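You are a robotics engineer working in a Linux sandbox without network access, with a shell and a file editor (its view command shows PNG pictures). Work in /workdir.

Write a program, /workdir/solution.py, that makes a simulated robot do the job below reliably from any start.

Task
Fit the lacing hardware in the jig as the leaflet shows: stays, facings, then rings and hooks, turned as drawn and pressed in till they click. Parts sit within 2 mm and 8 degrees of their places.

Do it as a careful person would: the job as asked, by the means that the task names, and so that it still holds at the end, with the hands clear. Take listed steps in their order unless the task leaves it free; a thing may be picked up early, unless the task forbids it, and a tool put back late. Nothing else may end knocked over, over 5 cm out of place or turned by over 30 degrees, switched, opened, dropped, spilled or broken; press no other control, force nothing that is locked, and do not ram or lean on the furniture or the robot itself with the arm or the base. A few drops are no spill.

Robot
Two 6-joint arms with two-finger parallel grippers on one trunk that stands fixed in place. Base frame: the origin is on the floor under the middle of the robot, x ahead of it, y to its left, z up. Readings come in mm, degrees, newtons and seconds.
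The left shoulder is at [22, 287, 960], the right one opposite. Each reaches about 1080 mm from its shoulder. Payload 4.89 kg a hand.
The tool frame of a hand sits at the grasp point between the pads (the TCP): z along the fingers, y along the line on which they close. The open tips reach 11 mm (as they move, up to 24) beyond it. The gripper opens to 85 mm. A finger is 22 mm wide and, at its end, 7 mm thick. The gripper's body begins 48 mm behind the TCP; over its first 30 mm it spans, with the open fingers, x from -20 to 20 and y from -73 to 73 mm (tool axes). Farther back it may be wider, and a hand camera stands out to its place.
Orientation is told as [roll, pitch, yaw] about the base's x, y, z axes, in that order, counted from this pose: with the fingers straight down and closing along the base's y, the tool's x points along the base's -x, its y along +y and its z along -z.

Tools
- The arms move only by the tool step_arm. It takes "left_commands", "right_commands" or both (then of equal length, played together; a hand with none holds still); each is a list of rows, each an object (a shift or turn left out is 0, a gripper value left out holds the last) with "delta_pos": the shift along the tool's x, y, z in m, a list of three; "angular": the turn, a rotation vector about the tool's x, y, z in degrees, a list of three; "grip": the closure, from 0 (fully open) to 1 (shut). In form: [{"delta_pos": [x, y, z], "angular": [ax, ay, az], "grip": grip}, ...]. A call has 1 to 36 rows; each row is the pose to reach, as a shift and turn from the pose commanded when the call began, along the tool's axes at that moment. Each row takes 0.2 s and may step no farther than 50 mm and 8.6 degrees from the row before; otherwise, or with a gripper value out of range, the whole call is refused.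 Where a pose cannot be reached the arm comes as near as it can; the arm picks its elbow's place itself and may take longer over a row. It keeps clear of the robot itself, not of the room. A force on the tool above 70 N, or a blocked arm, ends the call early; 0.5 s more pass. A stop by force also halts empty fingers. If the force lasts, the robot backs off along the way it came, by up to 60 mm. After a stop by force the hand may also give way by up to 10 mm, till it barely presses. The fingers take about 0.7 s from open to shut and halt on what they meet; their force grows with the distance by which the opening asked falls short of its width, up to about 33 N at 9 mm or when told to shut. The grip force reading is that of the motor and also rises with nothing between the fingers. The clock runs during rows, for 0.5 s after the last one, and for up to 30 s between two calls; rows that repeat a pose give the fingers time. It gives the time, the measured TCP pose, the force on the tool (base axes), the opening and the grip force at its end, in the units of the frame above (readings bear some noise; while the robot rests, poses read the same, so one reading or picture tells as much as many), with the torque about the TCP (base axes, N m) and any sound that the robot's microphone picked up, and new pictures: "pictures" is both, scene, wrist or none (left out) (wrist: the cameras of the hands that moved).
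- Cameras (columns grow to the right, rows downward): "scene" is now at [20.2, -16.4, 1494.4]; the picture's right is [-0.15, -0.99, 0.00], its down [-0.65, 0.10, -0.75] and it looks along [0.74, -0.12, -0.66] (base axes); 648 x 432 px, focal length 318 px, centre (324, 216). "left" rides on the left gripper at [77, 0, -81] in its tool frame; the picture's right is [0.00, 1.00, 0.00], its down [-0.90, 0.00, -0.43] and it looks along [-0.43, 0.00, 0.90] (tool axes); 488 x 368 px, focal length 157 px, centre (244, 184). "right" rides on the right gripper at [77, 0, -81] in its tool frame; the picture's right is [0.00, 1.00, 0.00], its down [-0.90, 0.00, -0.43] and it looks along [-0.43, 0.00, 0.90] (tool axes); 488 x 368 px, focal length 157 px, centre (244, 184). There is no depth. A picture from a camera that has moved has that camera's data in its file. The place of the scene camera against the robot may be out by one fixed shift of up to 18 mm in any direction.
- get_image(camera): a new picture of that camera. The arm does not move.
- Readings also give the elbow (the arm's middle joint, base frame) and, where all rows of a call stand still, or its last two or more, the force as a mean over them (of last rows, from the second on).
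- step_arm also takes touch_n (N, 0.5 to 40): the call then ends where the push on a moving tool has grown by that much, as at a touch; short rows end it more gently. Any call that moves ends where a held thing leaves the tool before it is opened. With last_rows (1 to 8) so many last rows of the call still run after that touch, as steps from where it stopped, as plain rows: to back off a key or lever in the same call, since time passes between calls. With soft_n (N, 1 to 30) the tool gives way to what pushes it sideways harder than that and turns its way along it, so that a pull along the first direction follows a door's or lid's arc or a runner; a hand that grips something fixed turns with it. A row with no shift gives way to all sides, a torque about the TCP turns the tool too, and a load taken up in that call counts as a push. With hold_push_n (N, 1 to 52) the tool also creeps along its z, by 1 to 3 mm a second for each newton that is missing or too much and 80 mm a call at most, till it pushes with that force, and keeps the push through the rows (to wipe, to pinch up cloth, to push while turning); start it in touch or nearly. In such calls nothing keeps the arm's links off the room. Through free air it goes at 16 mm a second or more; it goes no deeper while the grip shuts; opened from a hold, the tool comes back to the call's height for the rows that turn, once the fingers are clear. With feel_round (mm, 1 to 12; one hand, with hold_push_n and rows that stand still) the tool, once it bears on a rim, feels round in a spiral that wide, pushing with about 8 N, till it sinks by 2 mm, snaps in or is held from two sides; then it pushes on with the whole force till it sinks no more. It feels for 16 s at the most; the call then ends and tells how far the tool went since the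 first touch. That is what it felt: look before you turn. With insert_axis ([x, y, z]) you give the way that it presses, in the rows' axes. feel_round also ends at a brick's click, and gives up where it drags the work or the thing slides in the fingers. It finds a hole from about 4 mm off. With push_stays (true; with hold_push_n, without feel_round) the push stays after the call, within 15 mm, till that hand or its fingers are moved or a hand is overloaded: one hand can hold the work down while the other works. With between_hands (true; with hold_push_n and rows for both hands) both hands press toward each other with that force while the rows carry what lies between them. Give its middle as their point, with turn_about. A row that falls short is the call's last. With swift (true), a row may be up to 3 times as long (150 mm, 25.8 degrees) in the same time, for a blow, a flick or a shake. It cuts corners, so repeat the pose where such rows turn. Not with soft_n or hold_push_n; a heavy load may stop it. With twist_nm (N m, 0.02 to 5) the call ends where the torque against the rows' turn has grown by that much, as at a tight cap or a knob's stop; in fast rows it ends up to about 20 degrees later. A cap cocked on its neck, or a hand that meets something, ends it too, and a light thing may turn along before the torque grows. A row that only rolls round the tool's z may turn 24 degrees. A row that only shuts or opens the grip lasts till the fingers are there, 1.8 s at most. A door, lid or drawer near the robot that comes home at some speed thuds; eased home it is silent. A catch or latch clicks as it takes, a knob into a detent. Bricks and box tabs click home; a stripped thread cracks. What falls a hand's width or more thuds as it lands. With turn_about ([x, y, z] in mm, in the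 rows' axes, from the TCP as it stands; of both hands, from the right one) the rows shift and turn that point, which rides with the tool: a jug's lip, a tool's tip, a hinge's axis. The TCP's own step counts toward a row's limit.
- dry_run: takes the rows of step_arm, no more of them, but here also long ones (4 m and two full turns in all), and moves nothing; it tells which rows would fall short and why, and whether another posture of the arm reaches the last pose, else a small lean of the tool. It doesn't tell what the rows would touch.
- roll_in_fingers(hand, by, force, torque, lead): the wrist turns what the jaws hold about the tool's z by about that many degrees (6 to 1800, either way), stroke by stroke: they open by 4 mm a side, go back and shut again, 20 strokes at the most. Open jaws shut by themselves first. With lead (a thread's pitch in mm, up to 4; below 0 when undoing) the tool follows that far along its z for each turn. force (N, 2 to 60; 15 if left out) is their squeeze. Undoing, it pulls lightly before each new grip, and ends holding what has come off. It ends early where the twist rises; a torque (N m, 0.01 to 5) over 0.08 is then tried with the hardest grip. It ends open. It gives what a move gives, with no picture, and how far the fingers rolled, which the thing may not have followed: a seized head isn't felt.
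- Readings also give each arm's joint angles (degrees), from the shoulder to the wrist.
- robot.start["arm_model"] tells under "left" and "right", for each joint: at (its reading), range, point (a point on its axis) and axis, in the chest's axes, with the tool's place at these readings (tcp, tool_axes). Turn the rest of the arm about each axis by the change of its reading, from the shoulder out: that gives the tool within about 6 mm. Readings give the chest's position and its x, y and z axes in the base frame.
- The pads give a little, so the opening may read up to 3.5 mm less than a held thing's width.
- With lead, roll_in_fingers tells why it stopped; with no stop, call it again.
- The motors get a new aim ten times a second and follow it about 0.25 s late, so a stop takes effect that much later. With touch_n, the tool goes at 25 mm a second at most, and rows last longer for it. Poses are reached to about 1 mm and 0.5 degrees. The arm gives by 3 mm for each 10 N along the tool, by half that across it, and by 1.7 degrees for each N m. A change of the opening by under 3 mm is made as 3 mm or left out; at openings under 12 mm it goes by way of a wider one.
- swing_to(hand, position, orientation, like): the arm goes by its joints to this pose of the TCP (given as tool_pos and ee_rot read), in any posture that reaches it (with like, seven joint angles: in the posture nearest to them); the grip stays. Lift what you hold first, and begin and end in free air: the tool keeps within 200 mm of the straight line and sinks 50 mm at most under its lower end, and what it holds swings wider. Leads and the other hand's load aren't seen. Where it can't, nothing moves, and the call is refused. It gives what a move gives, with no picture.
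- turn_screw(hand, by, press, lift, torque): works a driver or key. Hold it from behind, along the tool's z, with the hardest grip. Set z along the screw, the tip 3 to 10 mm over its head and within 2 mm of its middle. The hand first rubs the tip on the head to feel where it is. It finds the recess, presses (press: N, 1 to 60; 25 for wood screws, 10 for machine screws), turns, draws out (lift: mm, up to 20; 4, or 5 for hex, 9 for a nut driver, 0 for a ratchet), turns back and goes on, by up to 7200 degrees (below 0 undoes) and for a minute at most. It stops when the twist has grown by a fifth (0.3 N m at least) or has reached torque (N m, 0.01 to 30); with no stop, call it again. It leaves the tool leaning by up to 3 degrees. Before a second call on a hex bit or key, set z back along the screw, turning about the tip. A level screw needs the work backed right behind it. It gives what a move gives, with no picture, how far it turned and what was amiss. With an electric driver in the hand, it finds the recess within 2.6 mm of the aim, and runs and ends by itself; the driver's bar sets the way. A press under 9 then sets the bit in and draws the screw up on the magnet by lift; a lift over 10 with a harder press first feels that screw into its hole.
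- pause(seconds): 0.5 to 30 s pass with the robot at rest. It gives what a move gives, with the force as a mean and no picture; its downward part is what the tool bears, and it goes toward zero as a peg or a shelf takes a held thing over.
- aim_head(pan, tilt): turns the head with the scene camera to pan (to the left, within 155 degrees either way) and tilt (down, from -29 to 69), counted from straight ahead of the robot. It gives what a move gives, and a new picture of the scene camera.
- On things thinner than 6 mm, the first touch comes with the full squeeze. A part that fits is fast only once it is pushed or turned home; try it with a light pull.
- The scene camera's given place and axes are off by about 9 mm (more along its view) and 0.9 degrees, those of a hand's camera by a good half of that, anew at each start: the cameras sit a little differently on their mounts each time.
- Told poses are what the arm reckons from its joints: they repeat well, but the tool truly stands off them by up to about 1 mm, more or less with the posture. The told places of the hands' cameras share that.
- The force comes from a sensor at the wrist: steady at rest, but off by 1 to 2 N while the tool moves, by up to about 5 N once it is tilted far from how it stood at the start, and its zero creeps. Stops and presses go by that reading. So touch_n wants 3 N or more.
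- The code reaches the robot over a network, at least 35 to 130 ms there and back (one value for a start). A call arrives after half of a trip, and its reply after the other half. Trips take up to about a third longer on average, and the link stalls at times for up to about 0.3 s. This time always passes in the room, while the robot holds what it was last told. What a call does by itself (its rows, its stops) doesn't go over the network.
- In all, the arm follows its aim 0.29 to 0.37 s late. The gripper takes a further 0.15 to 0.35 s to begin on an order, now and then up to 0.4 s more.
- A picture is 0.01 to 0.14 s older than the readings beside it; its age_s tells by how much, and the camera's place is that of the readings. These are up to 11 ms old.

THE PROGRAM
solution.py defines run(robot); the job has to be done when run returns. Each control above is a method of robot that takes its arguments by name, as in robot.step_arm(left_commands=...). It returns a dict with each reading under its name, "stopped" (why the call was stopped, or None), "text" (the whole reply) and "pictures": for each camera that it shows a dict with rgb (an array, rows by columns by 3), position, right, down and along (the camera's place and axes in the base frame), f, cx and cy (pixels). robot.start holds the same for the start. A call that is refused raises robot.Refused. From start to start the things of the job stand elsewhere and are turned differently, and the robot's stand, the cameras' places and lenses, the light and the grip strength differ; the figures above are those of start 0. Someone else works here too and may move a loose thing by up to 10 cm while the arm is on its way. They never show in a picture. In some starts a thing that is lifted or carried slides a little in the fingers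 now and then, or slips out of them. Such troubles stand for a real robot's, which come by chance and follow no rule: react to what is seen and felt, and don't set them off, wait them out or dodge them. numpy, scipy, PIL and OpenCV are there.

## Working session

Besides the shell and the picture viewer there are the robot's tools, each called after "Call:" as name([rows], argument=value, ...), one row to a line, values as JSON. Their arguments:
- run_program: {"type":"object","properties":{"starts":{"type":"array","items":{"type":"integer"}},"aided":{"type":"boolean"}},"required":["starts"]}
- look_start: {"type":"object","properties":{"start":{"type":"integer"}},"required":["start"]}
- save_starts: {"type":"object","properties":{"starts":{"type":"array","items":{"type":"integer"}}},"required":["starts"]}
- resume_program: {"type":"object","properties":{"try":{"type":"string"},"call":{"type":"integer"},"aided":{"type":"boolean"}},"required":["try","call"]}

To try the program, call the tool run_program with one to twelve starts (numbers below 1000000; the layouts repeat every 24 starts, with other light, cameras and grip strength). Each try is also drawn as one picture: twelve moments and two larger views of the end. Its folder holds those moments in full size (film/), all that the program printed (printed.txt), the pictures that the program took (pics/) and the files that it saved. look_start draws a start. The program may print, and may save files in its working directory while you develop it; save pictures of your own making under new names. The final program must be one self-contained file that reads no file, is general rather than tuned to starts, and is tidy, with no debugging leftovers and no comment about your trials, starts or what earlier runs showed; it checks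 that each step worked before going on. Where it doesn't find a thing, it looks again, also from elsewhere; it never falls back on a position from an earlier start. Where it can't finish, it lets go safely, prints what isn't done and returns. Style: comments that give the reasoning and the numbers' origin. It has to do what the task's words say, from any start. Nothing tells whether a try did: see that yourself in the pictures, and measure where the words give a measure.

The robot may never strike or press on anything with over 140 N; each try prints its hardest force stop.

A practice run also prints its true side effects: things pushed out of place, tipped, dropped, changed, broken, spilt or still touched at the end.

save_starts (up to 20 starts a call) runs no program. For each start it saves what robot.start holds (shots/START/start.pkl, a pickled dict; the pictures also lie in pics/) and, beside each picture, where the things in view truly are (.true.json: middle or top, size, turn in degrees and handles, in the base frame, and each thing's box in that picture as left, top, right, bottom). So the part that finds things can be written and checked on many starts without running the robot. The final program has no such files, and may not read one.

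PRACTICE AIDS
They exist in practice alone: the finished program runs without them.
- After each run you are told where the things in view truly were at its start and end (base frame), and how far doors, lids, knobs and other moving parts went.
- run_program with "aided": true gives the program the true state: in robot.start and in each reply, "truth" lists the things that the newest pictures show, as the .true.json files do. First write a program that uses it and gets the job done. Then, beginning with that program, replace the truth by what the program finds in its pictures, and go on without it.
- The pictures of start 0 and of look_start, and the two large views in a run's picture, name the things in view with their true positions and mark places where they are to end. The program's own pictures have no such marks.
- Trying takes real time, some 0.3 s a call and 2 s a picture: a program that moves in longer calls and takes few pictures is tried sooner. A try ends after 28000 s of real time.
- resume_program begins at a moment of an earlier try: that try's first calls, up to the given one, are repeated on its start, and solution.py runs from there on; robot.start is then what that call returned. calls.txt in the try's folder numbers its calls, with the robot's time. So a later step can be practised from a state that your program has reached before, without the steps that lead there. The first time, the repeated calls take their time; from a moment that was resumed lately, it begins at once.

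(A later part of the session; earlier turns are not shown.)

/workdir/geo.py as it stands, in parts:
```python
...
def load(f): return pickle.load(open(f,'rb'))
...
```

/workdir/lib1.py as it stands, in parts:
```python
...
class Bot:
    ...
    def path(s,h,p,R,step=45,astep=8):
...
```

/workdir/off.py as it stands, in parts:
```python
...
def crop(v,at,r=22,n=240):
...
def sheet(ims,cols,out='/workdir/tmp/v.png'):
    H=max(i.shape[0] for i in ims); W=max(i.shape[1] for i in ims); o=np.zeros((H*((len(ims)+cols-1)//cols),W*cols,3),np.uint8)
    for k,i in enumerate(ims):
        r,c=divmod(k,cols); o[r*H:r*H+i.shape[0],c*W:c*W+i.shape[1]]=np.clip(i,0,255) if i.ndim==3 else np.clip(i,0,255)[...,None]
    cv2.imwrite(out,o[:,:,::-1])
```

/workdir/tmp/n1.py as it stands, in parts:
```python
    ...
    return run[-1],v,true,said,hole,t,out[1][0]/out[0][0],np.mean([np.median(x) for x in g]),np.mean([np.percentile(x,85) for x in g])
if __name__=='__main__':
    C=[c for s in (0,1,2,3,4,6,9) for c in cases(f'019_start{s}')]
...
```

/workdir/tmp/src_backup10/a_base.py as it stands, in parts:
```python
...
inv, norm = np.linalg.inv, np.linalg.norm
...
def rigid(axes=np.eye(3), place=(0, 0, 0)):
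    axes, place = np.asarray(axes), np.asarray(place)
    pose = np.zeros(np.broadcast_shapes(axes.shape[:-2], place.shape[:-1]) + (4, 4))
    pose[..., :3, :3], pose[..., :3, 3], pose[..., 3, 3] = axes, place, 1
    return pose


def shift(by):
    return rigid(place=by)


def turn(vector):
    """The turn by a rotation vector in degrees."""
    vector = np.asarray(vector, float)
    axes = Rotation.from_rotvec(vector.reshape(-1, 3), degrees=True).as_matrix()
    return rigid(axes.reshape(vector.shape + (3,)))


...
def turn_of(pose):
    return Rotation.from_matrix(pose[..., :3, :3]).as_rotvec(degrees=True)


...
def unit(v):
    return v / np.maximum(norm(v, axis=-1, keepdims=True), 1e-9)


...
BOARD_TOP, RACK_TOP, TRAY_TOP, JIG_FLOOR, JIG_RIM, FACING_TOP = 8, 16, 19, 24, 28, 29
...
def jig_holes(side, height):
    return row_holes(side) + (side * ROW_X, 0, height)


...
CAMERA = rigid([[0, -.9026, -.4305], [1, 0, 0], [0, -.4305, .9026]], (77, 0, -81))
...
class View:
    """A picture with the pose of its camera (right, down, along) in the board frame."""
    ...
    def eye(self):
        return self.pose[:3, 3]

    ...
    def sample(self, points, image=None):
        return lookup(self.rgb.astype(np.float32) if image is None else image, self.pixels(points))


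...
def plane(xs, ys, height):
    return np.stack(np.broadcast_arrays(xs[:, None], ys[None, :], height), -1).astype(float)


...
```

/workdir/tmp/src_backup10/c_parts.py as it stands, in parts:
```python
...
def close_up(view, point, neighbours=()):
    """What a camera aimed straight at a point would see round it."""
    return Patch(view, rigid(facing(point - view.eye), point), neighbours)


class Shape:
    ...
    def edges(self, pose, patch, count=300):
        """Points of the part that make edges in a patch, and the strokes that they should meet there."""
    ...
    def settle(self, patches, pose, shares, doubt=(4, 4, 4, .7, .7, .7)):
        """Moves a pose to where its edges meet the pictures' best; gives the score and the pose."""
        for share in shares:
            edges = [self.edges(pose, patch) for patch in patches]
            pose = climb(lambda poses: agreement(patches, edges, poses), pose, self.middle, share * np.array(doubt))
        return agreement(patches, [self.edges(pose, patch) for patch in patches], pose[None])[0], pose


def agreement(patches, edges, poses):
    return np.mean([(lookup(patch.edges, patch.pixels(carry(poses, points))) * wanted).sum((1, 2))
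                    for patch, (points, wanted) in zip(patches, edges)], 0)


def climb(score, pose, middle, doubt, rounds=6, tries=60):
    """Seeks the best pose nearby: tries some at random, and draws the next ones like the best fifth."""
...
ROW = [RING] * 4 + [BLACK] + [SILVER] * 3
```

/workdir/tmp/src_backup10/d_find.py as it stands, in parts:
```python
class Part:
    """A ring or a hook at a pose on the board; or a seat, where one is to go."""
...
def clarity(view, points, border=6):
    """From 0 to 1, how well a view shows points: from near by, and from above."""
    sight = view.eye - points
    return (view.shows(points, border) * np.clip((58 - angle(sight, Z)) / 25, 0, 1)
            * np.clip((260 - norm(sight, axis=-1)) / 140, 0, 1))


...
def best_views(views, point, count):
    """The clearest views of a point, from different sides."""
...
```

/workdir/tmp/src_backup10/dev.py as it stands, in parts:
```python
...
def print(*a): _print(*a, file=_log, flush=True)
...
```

Call:
run_program(starts=[12,13,14,15,16,17,18,19,20,21])

```text
start 12: the program ran to its end; ended at 2766 s after 832 calls; force stops 0; side effects: none; picture: runs/035_start12/film.png
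truly, at the start (base frame, mm): white backing stay middle [698.0, 271.0, 777.0], turned -90.0 degrees; leather facing middle [649.0, 271.0, 777.0], turned -90.0 degrees; white backing stay middle [766.0, 271.0, 777.0], turned 90.0 degrees; leather facing middle [815.0, 271.0, 777.0], turned 90.0 degrees; brass lace ring middle [855.0, -131.0, 768.0], turned -10.0 degrees; brass lace ring middle [667.0, -171.0, 778.0], turned -90.0 degrees; brass lace ring middle [618.0, 27.0, 765.0], turned -38.0 degrees; brass lace ring middle [795.0, -178.0, 778.0], turned 180.0 degrees; brass lace ring middle [681.0, -294.0, 765.0], turned -132.0 degrees; brass lace ring middle [712.0, -207.0, 778.0], turned -90.0 degrees; brass lace ring middle [642.0, -209.0, 778.0], turned -78.0 degrees; silver speed hook middle [831.0, 50.0, 774.0], turned -139.0 degrees; silver speed hook middle [750.0, -171.0, 779.0], turned -90.0 degrees; silver speed hook middle [764.0, -286.0, 769.0], turned -66.0 degrees; silver speed hook middle [609.0, -97.0, 766.0], turned -135.0 degrees; black locking hook middle [622.0, -175.0, 769.0], turned 180.0 degrees
truly, at the end (base frame, mm): leather facing middle [690.0, 29.0, 788.0], turned -90.0 degrees; leather facing middle [775.0, 29.0, 788.0], turned 90.0 degrees; brass lace ring middle [708.0, 66.0, 789.0], turned -89.0 degrees; brass lace ring middle [708.0, 114.0, 789.0], turned -89.0 degrees; brass lace ring middle [708.0, 90.0, 789.0], turned -90.0 degrees; silver speed hook middle [767.0, -30.0, 790.0], turned 89.0 degrees; silver speed hook middle [698.0, -30.0, 790.0], turned -90.0 degrees; black locking hook middle [763.0, 18.0, 791.0], turned 89.0 degrees; black locking hook middle [702.0, 18.0, 791.0], turned -90.0 degrees; leaflet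 middle [723.0, 613.0, 893.0], turned -90.0 degrees
truly, parts that move: count key slides from 0 (shut) to 6 (open) mm: -0 at the start, -0 to -0 on the way, -0 at the end; zero key slides from 0 (shut) to 6 (open) mm: -0 at the start, -0 to -0 on the way, -0 at the end; boot tongue turns from 0 (shut) to 75 (open) degrees: -0 at the start, -0 to -0 on the way, -0 at the end; boot tongue turns from 0 (shut) to 75 (open) degrees: -0 at the start, -0 to -0 on the way, -0 at the end; boot tongue turns from 0 (shut) to 75 (open) degrees: -0 at the start, -0 to -0 on the way, -0 at the end; boot tongue turns from 0 (shut) to 73 (open) degrees: -0 at the start, -0 to -0 on the way, -0 at the end
trying again: something slipped out of the right hand
trying again: something slipped out of the right hand
trying again: the silver hook has moved in the fingers
The strips are in, and all rings and hooks have clicked.

start 13: the program ran to its end; ended at 2370 s after 697 calls; force stops 0; side effects: none; picture: runs/035_start13/film.png
truly, at the start (base frame, mm): white backing stay middle [748.0, 321.0, 777.0], turned -90.0 degrees; leather facing middle [699.0, 321.0, 777.0], turned -90.0 degrees; white backing stay middle [816.0, 321.0, 777.0], turned 90.0 degrees; leather facing middle [865.0, 321.0, 777.0], turned 90.0 degrees; brass lace ring middle [717.0, -85.0, 778.0], turned -90.0 degrees; brass lace ring middle [717.0, -121.0, 778.0], turned -90.0 degrees; brass lace ring middle [661.0, -220.0, 769.0], turned -51.0 degrees; brass lace ring middle [841.0, -232.0, 765.0], turned -54.0 degrees; brass lace ring middle [686.0, 26.0, 768.0], turned -114.0 degrees; brass lace ring middle [903.0, -235.0, 768.0], turned -22.0 degrees; brass lace ring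 middle [807.0, -123.0, 778.0], turned -110.0 degrees; silver speed hook middle [760.0, -247.0, 766.0], turned -34.0 degrees; silver speed hook middle [677.0, 101.0, 770.0], turned -176.0 degrees; silver speed hook middle [845.0, -157.0, 779.0], turned -54.0 degrees; silver speed hook middle [672.0, -127.0, 769.0], turned 52.0 degrees; black locking hook middle [677.0, -87.0, 769.0], turned -102.0 degrees
truly, at the end (base frame, mm): leather facing middle [741.0, 79.0, 788.0], turned -90.0 degrees; white backing stay middle [825.0, 79.0, 785.0], turned 90.0 degrees; leather facing middle [825.0, 79.0, 788.0], turned 90.0 degrees; brass lace ring middle [807.0, 116.0, 789.0], turned 90.0 degrees; brass lace ring middle [807.0, 92.0, 789.0], turned 90.0 degrees; silver speed hook middle [744.0, -4.0, 790.0], turned -91.0 degrees; silver speed hook middle [751.0, 44.0, 790.0], turned -90.0 degrees; black locking hook middle [814.0, 68.0, 791.0], turned 91.0 degrees; black locking hook middle [752.0, 68.0, 791.0], turned -90.0 degrees
truly, parts that move: boot tongue turns from 0 (shut) to 75 (open) degrees: -0 at the start, -0 to -0 on the way, -0 at the end; detector switch slides from 0 (shut) to 16 (open) mm: 0 at the start, 0 to 0 on the way, 0 at the end; count key slides from 0 (shut) to 6 (open) mm: -0 at the start, -0 to -0 on the way, -0 at the end; boot tongue turns from 0 (shut) to 75 (open) degrees: -0 at the start, -0 to -0 on the way, -0 at the end; boot tongue turns from 0 (shut) to 75 (open) degrees: -0 at the start, -0 to -0 on the way, -0 at the end; zero key slides from 0 (shut) to 6 (open) mm: -0 at the start, -0 to -0 on the way, -0 at the end
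trying again: something slipped out of the right hand
The strips are in, and all rings and hooks have clicked.

start 14: the program ran to its end; ended at 2074 s after 668 calls; force stops 0; side effects: none; picture: runs/035_start14/film.png
truly, at the start (base frame, mm): white backing stay middle [748.0, 271.0, 777.0], turned -90.0 degrees; leather facing middle [699.0, 271.0, 777.0], turned -90.0 degrees; white backing stay middle [816.0, 271.0, 777.0], turned 90.0 degrees; leather facing middle [865.0, 271.0, 777.0], turned 90.0 degrees; brass lace ring middle [717.0, -135.0, 778.0], turned -90.0 degrees; brass lace ring middle [683.0, -302.0, 768.0], turned -158.0 degrees; brass lace ring middle [750.0, -284.0, 764.0], turned 84.0 degrees; brass lace ring middle [670.0, -58.0, 765.0], turned -155.0 degrees; brass lace ring middle [762.0, -135.0, 778.0], turned -90.0 degrees; brass lace ring middle [762.0, -171.0, 778.0], turned -90.0 degrees; brass lace ring middle [668.0, -164.0, 768.0], turned 10.0 degrees; brass lace ring middle [762.0, -243.0, 778.0], turned -90.0 degrees; silver speed hook middle [801.0, -308.0, 766.0], turned -127.0 degrees; silver speed hook middle [878.0, -7.0, 774.0], turned -139.0 degrees; silver speed hook middle [678.0, 6.0, 768.0], turned 177.0 degrees; black locking hook middle [845.0, -243.0, 780.0], turned -90.0 degrees
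truly, at the end (base frame, mm): leather facing middle [740.0, 29.0, 788.0], turned -90.0 degrees; leather facing middle [825.0, 29.0, 788.0], turned 90.0 degrees; brass lace ring middle [807.0, 90.0, 789.0], turned 89.0 degrees; brass lace ring middle [807.0, 42.0, 789.0], turned 89.0 degrees; brass lace ring middle [807.0, 114.0, 789.0], turned 90.0 degrees; brass lace ring middle [758.0, 114.0, 789.0], turned -90.0 degrees; brass lace ring middle [758.0, 42.0, 789.0], turned -90.0 degrees; brass lace ring middle [758.0, 90.0, 789.0], turned -90.0 degrees; silver speed hook middle [747.0, -30.0, 790.0], turned -90.0 degrees; silver speed hook middle [750.0, -6.0, 790.0], turned -90.0 degrees; silver speed hook middle [822.0, -54.0, 790.0], turned 91.0 degrees; black locking hook middle [751.0, 18.0, 791.0], turned -90.0 degrees; black locking hook middle [814.0, 18.0, 791.0], turned 90.0 degrees
The strips are in, and all rings and hooks have clicked.

start 15: the program ran to its end; ended at 2710 s after 813 calls; force stops 0; side effects: none; picture: runs/035_start15/film.png
truly, at the start (base frame, mm): white backing stay middle [798.0, 171.0, 777.0], turned -90.0 degrees; leather facing middle [749.0, 171.0, 777.0], turned -90.0 degrees; white backing stay middle [866.0, 171.0, 777.0], turned 90.0 degrees; leather facing middle [915.0, 171.0, 777.0], turned 90.0 degrees; brass lace ring middle [767.0, -307.0, 778.0], turned -90.0 degrees; brass lace ring middle [722.0, -316.0, 767.0], turned -83.0 degrees; brass lace ring middle [704.0, -140.0, 768.0], turned 172.0 degrees; brass lace ring middle [742.0, -265.0, 778.0], turned -66.0 degrees; brass lace ring middle [792.0, -379.0, 768.0], turned 16.0 degrees; silver speed hook middle [722.0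, -223.0, 769.0], turned 130.0 degrees; silver speed hook middle [713.0, -354.0, 766.0], turned 148.0 degrees; black locking hook middle [713.0, -161.0, 767.0], turned 96.0 degrees; black locking hook middle [851.0, -308.0, 780.0], turned -133.0 degrees
truly, at the end (base frame, mm): white backing stay middle [790.0, -71.0, 785.0], turned -90.0 degrees; leather facing middle [790.0, -71.0, 788.0], turned -90.0 degrees; white backing stay middle [875.0, -71.0, 785.0], turned 90.0 degrees; leather facing middle [875.0, -71.0, 788.0], turned 90.0 degrees; brass lace ring middle [809.0, -10.0, 789.0], turned -90.0 degrees; brass lace ring middle [857.0, -34.0, 789.0], turned 91.0 degrees; brass lace ring middle [857.0, -10.0, 789.0], turned 91.0 degrees; silver speed hook middle [865.0, -106.0, 790.0], turned 90.0 degrees; silver speed hook middle [872.0, -154.0, 790.0], turned 91.0 degrees
truly, parts that move: boot tongue turns from 0 (shut) to 75 (open) degrees: -0 at the start, -0 to -0 on the way, -0 at the end; detector switch slides from 0 (shut) to 16 (open) mm: 0 at the start, 0 to 0 on the way, 0 at the end; count key slides from 0 (shut) to 6 (open) mm: -0 at the start, -0 to -0 on the way, -0 at the end; zero key slides from 0 (shut) to 6 (open) mm: -0 at the start, -0 to -0 on the way, -0 at the end
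trying again: the fingers shut on 0.0 mm, not 27.6
The strips are in, and all rings and hooks have clicked.

start 16: the program ran to its end; ended at 2104 s after 649 calls; force stops 0; side effects: none; picture: runs/035_start16/film.png
truly, at the start (base frame, mm): white backing stay middle [748.0, 321.0, 777.0], turned -90.0 degrees; leather facing middle [699.0, 321.0, 777.0], turned -90.0 degrees; white backing stay middle [816.0, 321.0, 777.0], turned 90.0 degrees; leather facing middle [865.0, 321.0, 777.0], turned 90.0 degrees; brass lace ring middle [659.0, -27.0, 768.0], turned -29.0 degrees; brass lace ring middle [670.0, -167.0, 765.0], turned -149.0 degrees; brass lace ring middle [717.0, -157.0, 778.0], turned -90.0 degrees; brass lace ring middle [798.0, -128.0, 778.0], turned 162.0 degrees; brass lace ring middle [762.0, -85.0, 778.0], turned -90.0 degrees; brass lace ring middle [762.0, -121.0, 778.0], turned -90.0 degrees; brass lace ring middle [773.0, -240.0, 765.0], turned 156.0 degrees; brass lace ring middle [890.0, -162.0, 767.0], turned 101.0 degrees; silver speed hook middle [908.0, -35.0, 766.0], turned -53.0 degrees; silver speed hook middle [686.0, 71.0, 774.0], turned -105.0 degrees; silver speed hook middle [892.0, -69.0, 770.0], turned -127.0 degrees; silver speed hook middle [668.0, -219.0, 766.0], turned -40.0 degrees
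truly, at the end (base frame, mm): leather facing middle [740.0, 79.0, 788.0], turned -90.0 degrees; leather facing middle [825.0, 79.0, 788.0], turned 90.0 degrees; brass lace ring middle [758.0, 92.0, 789.0], turned -90.0 degrees; brass lace ring middle [758.0, 116.0, 789.0], turned -90.0 degrees; brass lace ring middle [758.0, 140.0, 789.0], turned -90.0 degrees; brass lace ring middle [758.0, 164.0, 789.0], turned -90.0 degrees; silver speed hook middle [747.0, 20.0, 790.0], turned -91.0 degrees; black locking hook middle [813.0, 68.0, 791.0], turned 90.0 degrees; black locking hook middle [751.0, 68.0, 791.0], turned -90.0 degrees
truly, parts that move: zero key slides from 0 (shut) to 6 (open) mm: -0 at the start, -0 to -0 on the way, -0 at the end; boot tongue turns from 0 (shut) to 75 (open) degrees: -0 at the start, -0 to -0 on the way, -0 at the end; detector switch slides from 0 (shut) to 16 (open) mm: 0 at the start, 0 to 0 on the way, 0 at the end; count key slides from 0 (shut) to 6 (open) mm: -0 at the start, -0 to -0 on the way, -0 at the end; boot tongue turns from 0 (shut) to 75 (open) degrees: -0 at the start, -0 to -0 on the way, -0 at the end; boot tongue turns from 0 (shut) to 75 (open) degrees: -0 at the start, -0 to -0 on the way, -0 at the end; boot tongue turns from 0 (shut) to 73 (open) degrees: -0 at the start, -0 to -0 on the way, -0 at the end
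The strips are in, and all rings and hooks have clicked.

start 17: the program ran to its end; ended at 2413 s after 754 calls; force stops 0; side effects: none; picture: runs/035_start17/film.png
truly, at the start (base frame, mm): white backing stay middle [748.0, 321.0, 777.0], turned -90.0 degrees; leather facing middle [699.0, 321.0, 777.0], turned -90.0 degrees; white backing stay middle [816.0, 321.0, 777.0], turned 90.0 degrees; leather facing middle [865.0, 321.0, 777.0], turned 90.0 degrees; brass lace ring middle [667.0, 124.0, 765.0], turned 62.0 degrees; brass lace ring middle [663.0, 21.0, 768.0], turned 130.0 degrees; brass lace ring middle [666.0, -134.0, 765.0], turned -167.0 degrees; brass lace ring middle [762.0, -85.0, 778.0], turned -90.0 degrees; brass lace ring middle [681.0, -162.0, 769.0], turned -84.0 degrees; brass lace ring middle [653.0, -73.0, 766.0], turned 101.0 degrees; brass lace ring middle [790.0, -250.0, 768.0], turned 173.0 degrees; silver speed hook middle [800.0, -85.0, 779.0], turned -90.0 degrees; silver speed hook middle [658.0, 48.0, 766.0], turned 156.0 degrees; silver speed hook middle [682.0, -241.0, 766.0], turned 95.0 degrees; black locking hook middle [914.0, -152.0, 767.0], turned -56.0 degrees; black locking hook middle [760.0, -232.0, 770.0], turned 8.0 degrees
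truly, at the end (base frame, mm): leather facing middle [740.0, 80.0, 788.0], turned -90.0 degrees; leather facing middle [825.0, 79.0, 788.0], turned 90.0 degrees; brass lace ring middle [758.0, 141.0, 789.0], turned -89.0 degrees; silver speed hook middle [743.0, -3.0, 790.0], turned -91.0 degrees; black locking hook middle [814.0, 68.0, 791.0], turned 90.0 degrees; black locking hook middle [752.0, 69.0, 791.0], turned -91.0 degrees
truly, parts that move: zero key slides from 0 (shut) to 6 (open) mm: -0 at the start, -0 to -0 on the way, -0 at the end; boot tongue turns from 0 (shut) to 75 (open) degrees: -0 at the start, -0 to -0 on the way, -0 at the end; detector switch slides from 0 (shut) to 16 (open) mm: 0 at the start, 0 to 0 on the way, 0 at the end; count key slides from 0 (shut) to 6 (open) mm: -0 at the start, -0 to -0 on the way, -0 at the end; boot tongue turns from 0 (shut) to 75 (open) degrees: -0 at the start, -0 to -0 on the way, -0 at the end; boot tongue turns from 0 (shut) to 75 (open) degrees: -0 at the start, -0 to -0 on the way, -0 at the end; boot tongue turns from 0 (shut) to 73 (open) degrees: -0 at the start, -0 to -0 on the way, -0 at the end
trying again: something slipped out of the right hand
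The strips are in, and all rings and hooks have clicked.

start 18: the program ran to its end; ended at 2280 s after 735 calls; force stops 0; side effects: none; picture: runs/035_start18/film.png
truly, at the start (base frame, mm): white backing stay middle [798.0, 121.0, 777.0], turned -90.0 degrees; leather facing middle [749.0, 121.0, 777.0], turned -90.0 degrees; white backing stay middle [866.0, 121.0, 777.0], turned 90.0 degrees; leather facing middle [915.0, 121.0, 777.0], turned 90.0 degrees; brass lace ring middle [857.0, -259.0, 773.0], turned 100.0 degrees; brass lace ring middle [845.0, -397.0, 778.0], turned 133.0 degrees; brass lace ring middle [724.0, -335.0, 769.0], turned 13.0 degrees; brass lace ring middle [731.0, -99.0, 768.0], turned -107.0 degrees; brass lace ring middle [726.0, -273.0, 767.0], turned -132.0 degrees; silver speed hook middle [718.0, -414.0, 766.0], turned 45.0 degrees; black locking hook middle [896.0, -393.0, 780.0], turned -90.0 degrees
truly, at the end (base frame, mm): white backing stay middle [790.0, -121.0, 785.0], turned -90.0 degrees; leather facing middle [790.0, -121.0, 788.0], turned -90.0 degrees; white backing stay middle [875.0, -121.0, 785.0], turned 90.0 degrees; leather facing middle [875.0, -121.0, 788.0], turned 90.0 degrees
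truly, parts that move: boot tongue turns from 0 (shut) to 75 (open) degrees: -0 at the start, -0 to -0 on the way, -0 at the end; detector switch slides from 0 (shut) to 16 (open) mm: 0 at the start, 0 to 0 on the way, 0 at the end; zero key slides from 0 (shut) to 6 (open) mm: -0 at the start, -0 to -0 on the way, -0 at the end; count key slides from 0 (shut) to 6 (open) mm: -0 at the start, -0 to -0 on the way, -0 at the end; boot tongue turns from 0 (shut) to 75 (open) degrees: -0 at the start, -0 to -0 on the way, -0 at the end; boot tongue turns from 0 (shut) to 75 (open) degrees: -0 at the start, -0 to -0 on the way, -0 at the end; boot tongue turns from 0 (shut) to 73 (open) degrees: -0 at the start, -0 to -0 on the way, -0 at the end
The strips are in, and all rings and hooks have clicked.

start 19: the program ran to its end; ended at 2066 s after 687 calls; force stops 0; side effects: none; picture: runs/035_start19/film.png
truly, at the start (base frame, mm): white backing stay middle [648.0, 171.0, 777.0], turned -90.0 degrees; leather facing middle [599.0, 171.0, 777.0], turned -90.0 degrees; white backing stay middle [716.0, 171.0, 777.0], turned 90.0 degrees; leather facing middle [765.0, 171.0, 777.0], turned 90.0 degrees; brass lace ring middle [617.0, -235.0, 778.0], turned -90.0 degrees; brass lace ring middle [576.0, -257.0, 765.0], turned -156.0 degrees; brass lace ring middle [617.0, -307.0, 778.0], turned -90.0 degrees; brass lace ring middle [561.0, -180.0, 765.0], turned 103.0 degrees; brass lace ring middle [774.0, -390.0, 768.0], turned 110.0 degrees; brass lace ring middle [569.0, -355.0, 765.0], turned -138.0 degrees; brass lace ring middle [662.0, -343.0, 778.0], turned -90.0 degrees; silver speed hook middle [804.0, 49.0, 766.0], turned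 -77.0 degrees; silver speed hook middle [803.0, 9.0, 766.0], turned -40.0 degrees; silver speed hook middle [800.0, -411.0, 766.0], turned -75.0 degrees; silver speed hook middle [773.0, -205.0, 774.0], turned 105.0 degrees; silver speed hook middle [687.0, -399.0, 766.0], turned -89.0 degrees
truly, at the end (base frame, mm): leather facing middle [640.0, -71.0, 788.0], turned -90.0 degrees; leather facing middle [725.0, -71.0, 788.0], turned 90.0 degrees; brass lace ring middle [707.0, 14.0, 789.0], turned 90.0 degrees; brass lace ring middle [707.0, -34.0, 789.0], turned 90.0 degrees; brass lace ring middle [658.0, 14.0, 789.0], turned -90.0 degrees; brass lace ring middle [658.0, -10.0, 789.0], turned -89.0 degrees; brass lace ring middle [707.0, -58.0, 789.0], turned 90.0 degrees; brass lace ring middle [658.0, -58.0, 789.0], turned -90.0 degrees; brass lace ring middle [658.0, -34.0, 789.0], turned -89.0 degrees; brass lace ring middle [707.0, -10.0, 789.0], turned 90.0 degrees; silver speed hook middle [647.0, -130.0, 790.0], turned -90.0 degrees; silver speed hook middle [721.0, -154.0, 790.0], turned 90.0 degrees; silver speed hook middle [714.0, -106.0, 790.0], turned 90.0 degrees; silver speed hook middle [643.0, -154.0, 790.0], turned -90.0 degrees; black locking hook middle [713.0, -82.0, 791.0], turned 91.0 degrees; black locking hook middle [651.0, -82.0, 791.0], turned -90.0 degrees
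truly, parts that move: boot tongue turns from 0 (shut) to 75 (open) degrees: -0 at the start, -0 to -0 on the way, -0 at the end; detector switch slides from 0 (shut) to 16 (open) mm: 0 at the start, 0 to 0 on the way, 0 at the end
The strips are in, and all rings and hooks have clicked.

start 20: the program ran to its end; ended at 2758 s after 657 calls; force stops 0; side effects: lace ring a1 on the floor; picture: runs/035_start20/film.png
truly, at the start (base frame, mm): white backing stay middle [798.0, 221.0, 777.0], turned -90.0 degrees; leather facing middle [749.0, 221.0, 777.0], turned -90.0 degrees; white backing stay middle [866.0, 221.0, 777.0], turned 90.0 degrees; leather facing middle [915.0, 221.0, 777.0], turned 90.0 degrees; brass lace ring middle [767.0, -185.0, 778.0], turned -90.0 degrees; brass lace ring middle [726.0, -119.0, 767.0], turned -72.0 degrees; brass lace ring middle [767.0, -257.0, 778.0], turned -90.0 degrees; brass lace ring middle [767.0, -293.0, 778.0], turned -90.0 degrees; brass lace ring middle [808.0, -324.0, 768.0], turned -165.0 degrees; brass lace ring middle [884.0, -342.0, 768.0], turned 63.0 degrees; brass lace ring middle [812.0, -257.0, 778.0], turned -90.0 degrees; silver speed hook middle [850.0, -221.0, 779.0], turned -90.0 degrees; silver speed hook middle [849.0, -152.0, 774.0], turned -41.0 degrees; black locking hook middle [793.0, -355.0, 767.0], turned -52.0 degrees; black locking hook middle [734.0, -67.0, 775.0], turned 76.0 degrees; hardware kit board middle [832.0, 5.0, 769.0], turned -90.0 degrees
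truly, at the end (base frame, mm): leather facing middle [790.0, -21.0, 788.0], turned -90.0 degrees; leather facing middle [875.0, -21.0, 788.0], turned 90.0 degrees
truly, parts that move: boot tongue turns from 0 (shut) to 75 (open) degrees: -0 at the start, -0 to -0 on the way, -0 at the end; detector switch slides from 0 (shut) to 16 (open) mm: 0 at the start, 0 to 0 on the way, 0 at the end; zero key slides from 0 (shut) to 6 (open) mm: -0 at the start, -0 to -0 on the way, -0 at the end; boot tongue turns from 0 (shut) to 75 (open) degrees: -0 at the start, -0 to -0 on the way, -0 at the end; boot tongue turns from 0 (shut) to 75 (open) degrees: -0 at the start, -0 to -0 on the way, -0 at the end; count key slides from 0 (shut) to 6 (open) mm: -0 at the start, -0 to -0 on the way, -0 at the end; boot tongue turns from 0 (shut) to 73 (open) degrees: -0 at the start, -0 to -0 on the way, -0 at the end; boot tongue turns from 0 (shut) to 67 (open) degrees: -0 at the start, -0 to -0 on the way, -0 at the end
trying again: something slipped out of the right hand
no close picture: the left camera cannot get near
no close picture: the right camera cannot get near
Cannot go on: no ring could be found and fitted.
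Not fitted: ring, black hook, black hook, silver hook, silver hook, silver hook, silver hook, silver hook, silver hook.

start 21: the program ran to its end; ended at 2665 s after 765 calls; force stops 0; side effects: none; picture: runs/035_start21/film.png
truly, at the start (base frame, mm): white backing stay middle [748.0, 121.0, 777.0], turned -90.0 degrees; leather facing middle [699.0, 121.0, 777.0], turned -90.0 degrees; white backing stay middle [816.0, 121.0, 777.0], turned 90.0 degrees; leather facing middle [865.0, 121.0, 777.0], turned 90.0 degrees; brass lace ring middle [653.0, -183.0, 769.0], turned 35.0 degrees; brass lace ring middle [852.0, -426.0, 768.0], turned -19.0 degrees; brass lace ring middle [717.0, -357.0, 778.0], turned -90.0 degrees; brass lace ring middle [658.0, -426.0, 768.0], turned -173.0 degrees; brass lace ring middle [665.0, -374.0, 765.0], turned 96.0 degrees; brass lace ring middle [810.0, -442.0, 768.0], turned 147.0 degrees; brass lace ring middle [762.0, -357.0, 778.0], turned -90.0 degrees; brass lace ring middle [742.0, -451.0, 768.0], turned 73.0 degrees; silver speed hook middle [800.0, -393.0, 779.0], turned -90.0 degrees; silver speed hook middle [684.0, -64.0, 774.0], turned -48.0 degrees; silver speed hook middle [845.0, -321.0, 779.0], turned -90.0 degrees; black locking hook middle [897.0, -170.0, 767.0], turned -102.0 degrees
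truly, at the end (base frame, mm): leather facing middle [740.0, -121.0, 788.0], turned -90.0 degrees; leather facing middle [824.0, -121.0, 788.0], turned 90.0 degrees; leaflet middle [780.0, 470.0, 893.0], turned -90.0 degrees
truly, parts that move: zero key slides from 0 (shut) to 6 (open) mm: -0 at the start, -0 to -0 on the way, -0 at the end; count key slides from 0 (shut) to 6 (open) mm: -0 at the start, -0 to -0 on the way, -0 at the end; boot tongue turns from 0 (shut) to 75 (open) degrees: -0 at the start, -0 to -0 on the way, -0 at the end; detector switch slides from 0 (shut) to 16 (open) mm: 0 at the start, 0 to 0 on the way, 0 at the end; boot tongue turns from 0 (shut) to 75 (open) degrees: -0 at the start, -0 to -0 on the way, -0 at the end; boot tongue turns from 0 (shut) to 75 (open) degrees: -0 at the start, -0 to -0 on the way, -0 at the end; boot tongue turns from 0 (shut) to 73 (open) degrees: -0 at the start, -0 to -0 on the way, -0 at the end; boot tongue turns from 0 (shut) to 67 (open) degrees: -0 at the start, -0 to -0 on the way, -0 at the end
The strips are in, and all rings and hooks have clicked.
```

```bash
cd /workdir && cat off.py | head -60; ls runs/035_start20/pics | sort -n | tail -4; cat runs/035_start20/pics/$(ls runs/035_start20/pics | grep json | sort -n | tail -1); head -5 runs/035_start20/calls.txt; ls runs/035_start20/pics | sort -n | head -12
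```

```text
import pickle,glob,sys,time
for _f in sorted(glob.glob('/workdir/src/[a-x]_*.py')): exec(compile(open(_f).read(),_f,'exec'))
np.set_printoptions(precision=2, suppress=True, linewidth=200)
def loadv(f,cal=None):
    d=pickle.load(open(f,'rb')); d['rgb']=cv2.imdecode(d['png'],1)
    r=d['read']; h=d['hand']; roll,pitch,yaw=r[h+'_ee_rot']
    base=shift(r[h+'_tool_pos'])@turn(Z*yaw)@turn(Y*pitch)@turn(X*roll)@DOWN
    B,M=(d['board'],d['mount']) if cal is None else cal[h]
    v=View(d,inv(B)@base@M,inv(B)@base); v.d=d; v.base=base; v.hand=h; v.tag=d['tag']; v.n=int(f[-7:-4]); v.B=B; v.M=M
    return v
def loadrun(run):
    st=pickle.load(open(f'/workdir/runs/{run}/cal.pkl','rb'))
    cal={h['name']:(h['board'],h['mount']) for h in st['hands']}
    return [loadv(f,cal) for f in sorted(glob.glob(f'/workdir/runs/{run}/v[0-9]*.pkl'))]
def crop(v,at,r=22,n=240):
    w=unit(at-v.eye); a=unit(np.cross(w,Z)+1e-6*X); b=np.cross(w,a); s=np.linspace(-r,r,n)
    P=at+s[None,:,None]*a+s[:,None,None]*b
    uv=v.pixels(P).astype(np.float32)
    im=cv2.remap(v.rgb,uv,None,cv2.INTER_CUBIC)
    def to(pts):
        d=pts-v.eye; q=d*(((at-v.eye)@w)/(d@w))[...,None]+v.eye-at
        return np.stack([q@a,q@b],-1)*(n-1)/(2*r)+(n-1)/2
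    return im,to
def sheet(ims,cols,out='/workdir/tmp/v.png'):
    H=max(i.shape[0] for i in ims); W=max(i.shape[1] for i in ims); o=np.zeros((H*((len(ims)+cols-1)//cols),W*cols,3),np.uint8)
    for k,i in enumerate(ims):
        r,c=divmod(k,cols); o[r*H:r*H+i.shape[0],c*W:c*W+i.shape[1]]=np.clip(i,0,255) if i.ndim==3 else np.clip(i,0,255)[...,None]
    cv2.imwrite(out,o[:,:,::-1])
722_right.json
722_right.png
723_right.json
723_right.png
{"position": [962.5, -294.6, 849.7], "right": [0.799, -0.5496, 0.2441], "down": [-0.4721, -0.322, 0.8207], "along": [-0.3725, -0.7709, -0.5166], "f": 157.1, "cx": 244.0, "cy": 184.0, "age_s": 0.046}1 4.1 s step_arm
2 7.5 s step_arm
3 10.2 s step_arm
4 13.7 s step_arm
5 17.7 s step_arm
000_left.json
000_left.png
000_right.json
000_right.png
000_scene.json
000_scene.png
002_right.json
002_right.png
004_right.json
004_right.png
005_right.json
005_right.png
```

```bash
cd /workdir && cat > tmp/u1.py <<'E'
"""end check of unaided runs: RUN:x:y ..."""
from off import *
import json,os
seats=[Part(shape, shift(jig_holes(side, FACING_TOP)[k]) @ turn(Z * 90 * side)) for k, shape in enumerate(ROW) for side in (1, -1)]
def pics(run):
    fs=[f for f in glob.glob(f'runs/{run}/pics/*.json') if 'scene' not in f and 'true' not in f]
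    return sorted(fs,key=lambda f:int(os.path.basename(f).split('_')[0]))
def loadp(f,B):
    d=json.load(open(f)); d['rgb']=cv2.imread(f[:-4]+'png')[:,:,::-1].copy()
    A=np.stack([d[k] for k in('right','down','along')],1); u,_,vt=np.linalg.svd(A)
    P=inv(B)@rigid(u@vt,d['position']); v=View(d,P,P@inv(CAMERA)); v.name=os.path.basename(f); return v
def refine(v):
    use=[s for s in seats if clarity(v,s.middle,15)>.15]
    for share,rounds,tries in((7,10,400),(1.5,8,120),(.4,6,100)):
        P=[close_up(v,s.middle) for s in use]; E=[s.shape.edges(s.pose,p,120) for s,p in zip(use,P)]
        def score(T): return sum(agreement([p],[e],T@s.pose) for s,p,e in zip(use,P,E))
        T=climb(score,rigid(),np.mean([s.middle for s in use],0),share*np.array([.1,.1,.1,.7,.7,.7]),rounds,tries)
        v.pose=inv(T)@v.pose
if __name__=='__main__':
    ims=[]
    for a in sys.argv[1:]:
        run,x,y=a.split(':'); B=shift((float(x),float(y),760))
        V=[loadp(f,B) for f in pics(run)[-6:]]
        for v in V: refine(v)
        off=[];yaw=[];sc=[]
        for seat in seats:
            patches=[close_up(v,seat.middle,[s for s in seats if s is not seat]) for v in best_views(V,seat.middle,3)]
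            s,pose=seat.shape.settle(patches, seat.pose, [1, .5], (0, 0, 4, .7, .7, 0))
            off.append(norm((pose-seat.pose)[:2,3])); yaw.append(turn_of(inv(seat.pose)@pose)[2]); sc.append(s/seat.shape.sure)
        print(run,'max off %.1f max yaw %.0f min score %.2f'%(max(off),max(np.abs(yaw)),min(sc)))
        G=plane(np.arange(62,-62,-.4),np.arange(115,-115,-.4),32)
        w=np.array([clarity(v,G)**8 for v in V]); w/=w.sum(0)+1e-12
        im=sum(k[...,None]*v.sample(G) for k,v in zip(w,V)).astype(np.uint8)
        cv2.putText(im,run[-7:],(4,14),0,.5,(255,255,0)); ims.append(im)
    sheet(ims,3)
E
PYTHONPATH=$PYTHONPATH:. python3 tmp/u1.py 035_start12:732:30 035_start13:782:80 035_start14:782:30 035_start15:832:-70 035_start16:782:80 035_start17:782:80 035_start18:832:-120 035_start19:682:-70 035_start21:782:-120
```

```text
035_start12 max off 0.5 max yaw 1 min score 1.39
035_start13 max off 0.3 max yaw 3 min score 1.36
035_start14 max off 0.6 max yaw 2 min score 1.33
035_start15 max off 0.3 max yaw 2 min score 1.25
035_start16 max off 0.4 max yaw 1 min score 1.40
035_start17 max off 0.4 max yaw 2 min score 1.45
035_start18 max off 0.4 max yaw 2 min score 1.41
035_start19 max off 0.3 max yaw 1 min score 1.34
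035_start21 max off 0.6 max yaw 2 min score 1.12
```

View /workdir/tmp/v.png

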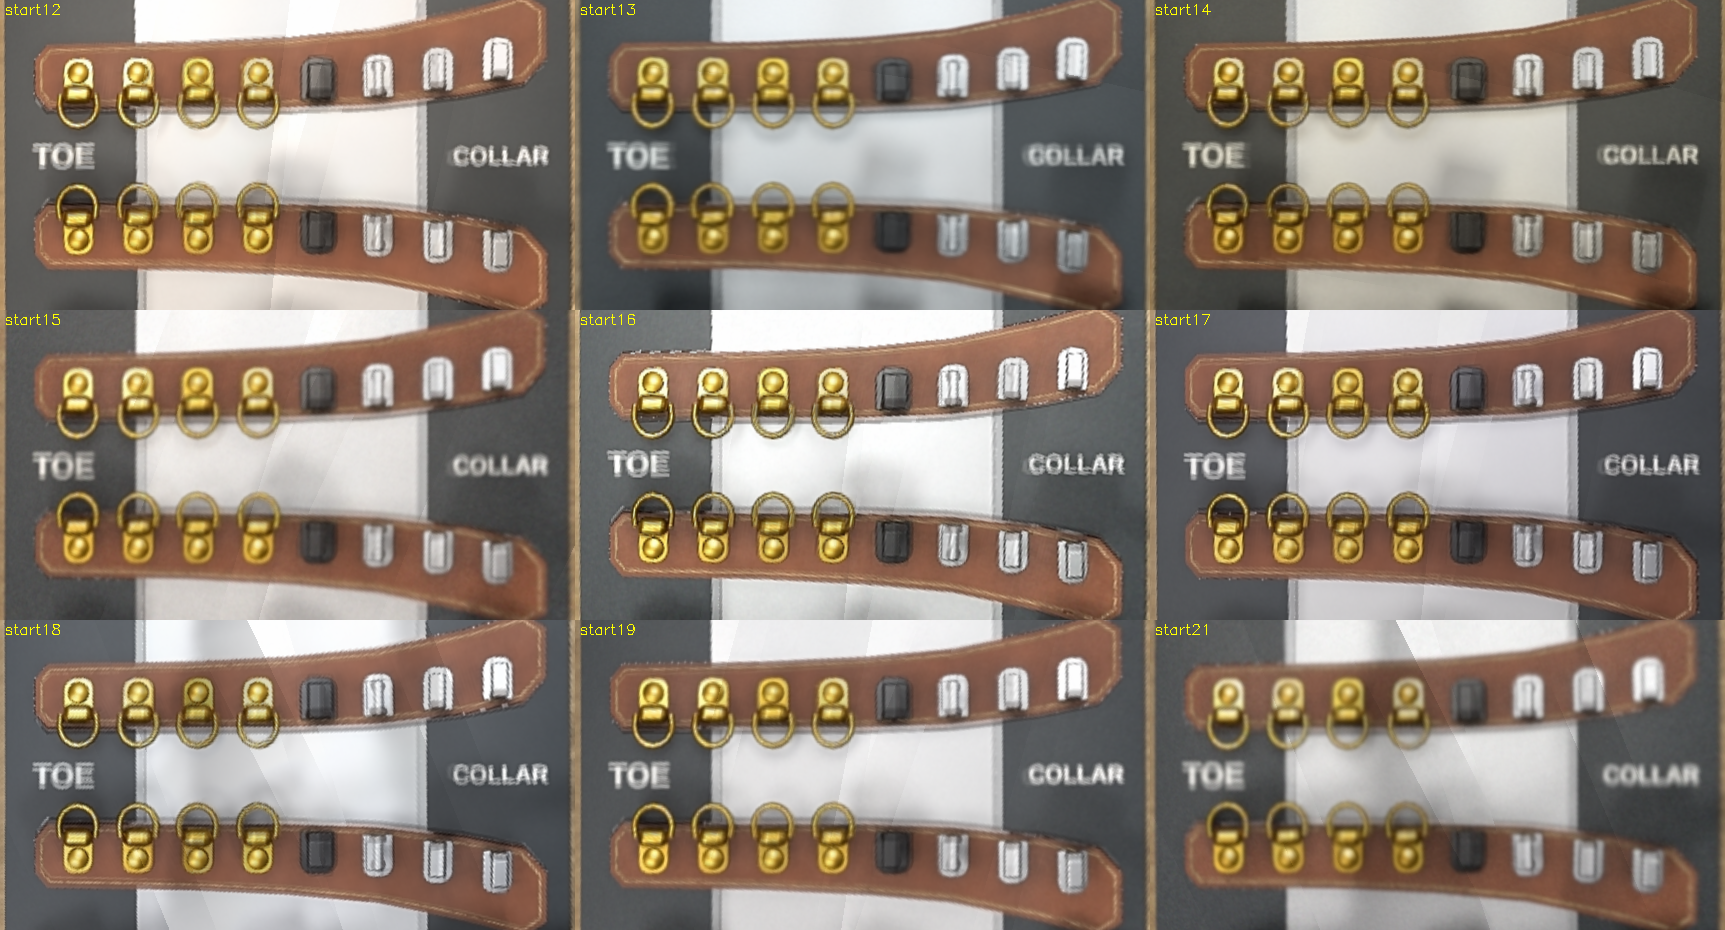

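```bash
cd /workdir && cat > tmp/u2.py <<'E'
from u1 import *
run=sys.argv[1]; B=shift((float(sys.argv[2]),float(sys.argv[3]),760))
for f in pics(run)[int(sys.argv[4]):int(sys.argv[5])]:
    v=loadp(f,B); ray=v.pose[:3,:3]@unit(np.array([0,-.42,1]))
    print(v.name, v.eye.round(), (v.eye+ray*(12-v.eye[2])/ray[2]).round()[:2])
E
PYTHONPATH=$PYTHONPATH:.:tmp python3 tmp/u2.py 035_start20 832 -20 55 135; awk '{print $1":"$2}' runs/035_start20/calls.txt | sed -n 100,330p | tr '\n' ' '
```

```text
119_left.json [-78. -21. 155.] [-32. -45.]
120_left.json [ 33. 297. 144.] [ 82. 288.]
121_left.json [ 83. 199. 153.] [ 77. 195.]
129_left.json [ 74. 210. 133.] [ 74. 216.]
133_left.json [ 35. -32. 137.] [ 34. -25.]
138_left.json [ 37.  40. 163.] [35. 48.]
139_left.json [ 38. -49. 164.] [ 36. -42.]
142_right.json [ -42. -233.  131.] [ -48. -319.]
143_right.json [ -75. -251.   73.] [   3. -234.]
144_right.json [ -58. -279.   95.] [   5. -266.]
156_right.json [ -91. -246.  130.] [ -48. -235.]
158_right.json [-111. -252.   63.] [ -46. -236.]
170_right.json [ -87. -163.  132.] [ -83. -251.]
171_right.json [-119. -185.   73.] [ -42. -160.]
183_right.json [ -66. -269.  134.] [ -53. -229.]
184_right.json [ -62. -325.   76.] [ -88. -283.]
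196_right.json [ -46. -210.  129.] [  -3. -199.]
197_right.json [ -74. -218.   73.] [   4. -197.]
209_right.json [ 48.  46. 180.] [46. 38.]
210_right.json [-51.  45. 181.] [-53.  37.]
211_right.json [-51. -86. 156.] [-53. -91.]
213_right.json [ 50. -86. 156.] [ 47. -91.]
214_right.json [  51. -216.  156.] [  47. -221.]
215_right.json [ -49. -216.  155.] [ -53. -221.]
216_right.json [  26. -234.  132.] [  83. -296.]
217_right.json [ -30. -251.   72.] [  47. -235.]
229_right.json [ -97. -159.  132.] [ -92. -246.]
230_right.json [-127. -182.   74.] [ -51. -155.]
247_right.json [ -62. -238.  133.] [ -35. -156.]
249_right.json [ -60. -290.   76.] [ -88. -249.]
264_right.json [ -43. -198.  131.] [ -45. -285.]
265_right.json [ -76. -218.   73.] [   1. -197.]
280_right.json [  65. -253.  103.] [  26. -194.]
281_right.json [ -30. -251.   73.] [  48. -234.]
295_right.json [ -55. -282.   74.] [  25. -275.]
296_right.json [ -63. -355.   53.] [  -9. -348.]
308_right.json [ -58. -262.  112.] [ -80. -231.]
310_right.json [-116. -234.   62.] [ -51. -220.]
325_right.json [ 111. -257.   91.] [ 149. -303.]
326_right.json [  60. -335.   68.] [ 132. -326.]
337_right.json [ -56. -252.  111.] [ -78. -223.]
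340_right.json [-114. -225.   61.] [ -51. -210.]
354_right.json [-103.  -98.   87.] [-97. -44.]
355_right.json [-128. -154.   56.] [-127. -139.]
368_right.json [ 49.  45. 181.] [47. 37.]
369_right.json [-51.  45. 181.] [-53.  37.]
370_right.json [-51. -86. 156.] [-53. -92.]
371_right.json [ 49. -86. 156.] [ 46. -92.]
372_right.json [  50. -215.  156.] [  47. -221.]
373_right.json [ -48. -216.  156.] [ -53. -221.]
374_right.json [-124. -123.  123.] [-179.  -72.]
376_right.json [-164.  -65.   62.] [-164. -102.]
377_right.json [-67. -57.  90.] [ -66. -117.]
378_right.json [  52. -319.  122.] [  98. -382.]
379_right.json [   9. -373.   55.] [  64. -368.]
392_right.json [-106. -184.   95.] [  -2. -159.]
393_right.json [-103. -259.   74.] [ -25. -237.]
404_right.json [-116. -244.   67.] [ -45. -228.]
405_right.json [ -52. -260.   77.] [ -81. -218.]
417_right.json [-118. -245.   67.] [ -47. -228.]
418_right.json [ -55. -259.   78.] [ -85. -218.]
434_left.json [153. 322. 173.] [148. 318.]
435_left.json [ 63. 322. 148.] [ 58. 318.]
436_left.json [-27. 322. 149.] [-32. 318.]
437_left.json [-106.  322.  148.] [-111.  318.]
438_left.json [-107.  202.  149.] [-113.  199.]
439_left.json [-26. 202. 149.] [-32. 198.]
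440_left.json [ 64. 202. 173.] [ 57. 198.]
441_left.json [154. 203. 149.] [148. 199.]
442_left.json [144. 115. 166.] [149.  63.]
443_left.json [ 64.  72. 173.] [57. 69.]
444_left.json [-26.  72. 173.] [-33.  69.]
445_left.json [-106.   72.  149.] [-112.   69.]
446_left.json [-106.  -70.  149.] [-113.  -70.]
447_left.json [-26. -70. 173.] [-34. -71.]
449_right.json [ 57. -67. 151.] [ 59. -73.]
450_right.json [ 138. -108.  170.] [149. -66.]
451_right.json [ 151. -195.  151.] [ 147. -201.]
452_right.json [  61. -195.  151.] [  57. -201.]
453_right.json [ -30. -196.  151.] [ -33. -201.]
100:350.9 101:355.9 102:357.4 103:358.4 104:360.9 105:367.6 106:369.3 107:370.9 108:373.2 109:375.6 110:382.3 111:387.1 112:391.4 113:395.1 114:400.8 115:402.1 116:406.0 117:407.5 118:409.1 119:410.4 120:412.8 121:416.5 122:418.3 123:419.8 124:422.6 125:425.5 126:430.7 127:432.0 128:435.9 129:437.3 130:438.8 131:440.1 132:443.1 133:447.2 134:448.5 135:450.1 136:453.7 137:458.0 138:463.5 139:464.8 140:468.9 141:470.2 142:471.7 143:473.1 144:477.9 145:481.7 146:483.0 147:484.5 148:487.2 149:489.8 150:499.0 151:500.5 152:504.4 153:505.8 154:507.3 155:508.6 156:511.0 157:514.8 158:516.1 159:517.6 160:520.7 161:523.6 162:528.8 163:530.3 164:534.2 165:535.5 166:537.1 167:538.4 168:542.0 169:545.8 170:547.1 171:548.6 172:554.0 173:556.4 174:558.9 175:561.3 176:563.9 177:566.3 178:570.5 179:577.2 180:582.5 181:583.9 182:587.8 183:589.1 184:590.6 185:592.0 186:595.6 187:599.3 188:600.6 189:602.2 190:605.8 191:610.1 192:616.7 193:623.2 194:624.6 195:628.5 196:629.8 197:631.3 198:632.7 199:638.4 200:641.9 201:643.2 202:644.7 203:646.9 204:648.4 205:649.3 206:655.4 207:661.4 208:664.6 209:674.1 210:675.5 211:679.4 212:681.3 213:682.8 214:684.2 215:690.5 216:694.0 217:695.1 218:696.6 219:698.2 220:699.7 221:700.6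 222:704.9 223:709.2 224:714.7 225:716.0 226:719.9 227:721.2 228:722.8 229:724.1 230:730.6 231:734.1 232:735.5 233:737.0 234:739.6 235:741.1 236:742.2 237:746.5 238:752.4 239:757.2 240:758.5 241:762.4 242:763.9 243:765.5 244:766.8 245:772.9 246:774.9 247:776.2 248:779.5 249:780.9 250:782.4 251:787.2 252:790.2 253:796.5 254:797.8 255:801.7 256:803.0 257:804.6 258:805.9 259:809.4 260:813.1 261:814.4 262:815.9 263:820.2 264:828.2 265:829.6 266:834.7 267:836.2 268:840.1 269:841.6 270:843.2 271:844.5 272:850.6 273:854.1 274:855.4 275:857.0 276:859.7 277:861.3 278:862.2 279:867.3 280:872.3 281:880.7 282:882.0 283:886.0 284:887.3 285:888.8 286:890.1 287:895.0 288:898.8 289:900.1 290:901.6 291:906.3 292:914.4 293:915.7 294:920.4 295:922.0 296:925.9 297:927.2 298:928.8 299:930.1 300:935.8 301:939.3 302:940.4 303:941.9 304:943.9 305:945.4 306:946.3 307:952.6 308:955.1 309:966.1 310:974.0 311:974.9 312:976.2 313:980.1 314:981.5 315:983.0 316:984.3 317:986.5 318:987.9 319:989.4 320:992.6 321:995.0 322:997.6 323:1000.0 324:1002.5 325:1004.9 326:1017.7 327:1021.8 328:1026.6 329:1034.4 330:1039.6 
```

```bash
cd /workdir && cat > tmp/u3.py <<'E'
from u1 import *
run=sys.argv[1]; B=shift((float(sys.argv[2]),float(sys.argv[3]),760)); at=np.array(eval(sys.argv[4]),float); r=float(sys.argv[5])
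ims=[]
for n in sys.argv[6:]:
    v=loadp(glob.glob(f'runs/{run}/pics/{int(n):03d}_*[th].json')[0],B)
    im=crop(v,at,r,400)[0]; cv2.putText(im,n,(4,14),0,.5,(255,0,0)); ims.append(im)
sheet(ims,3)
E
PYTHONPATH=$PYTHONPATH:.:tmp python3 tmp/u3.py 035_start20 832 -20 "(-108,-99,7)" 35 354 355 370 374 376 377
```

```text
(no output)
```

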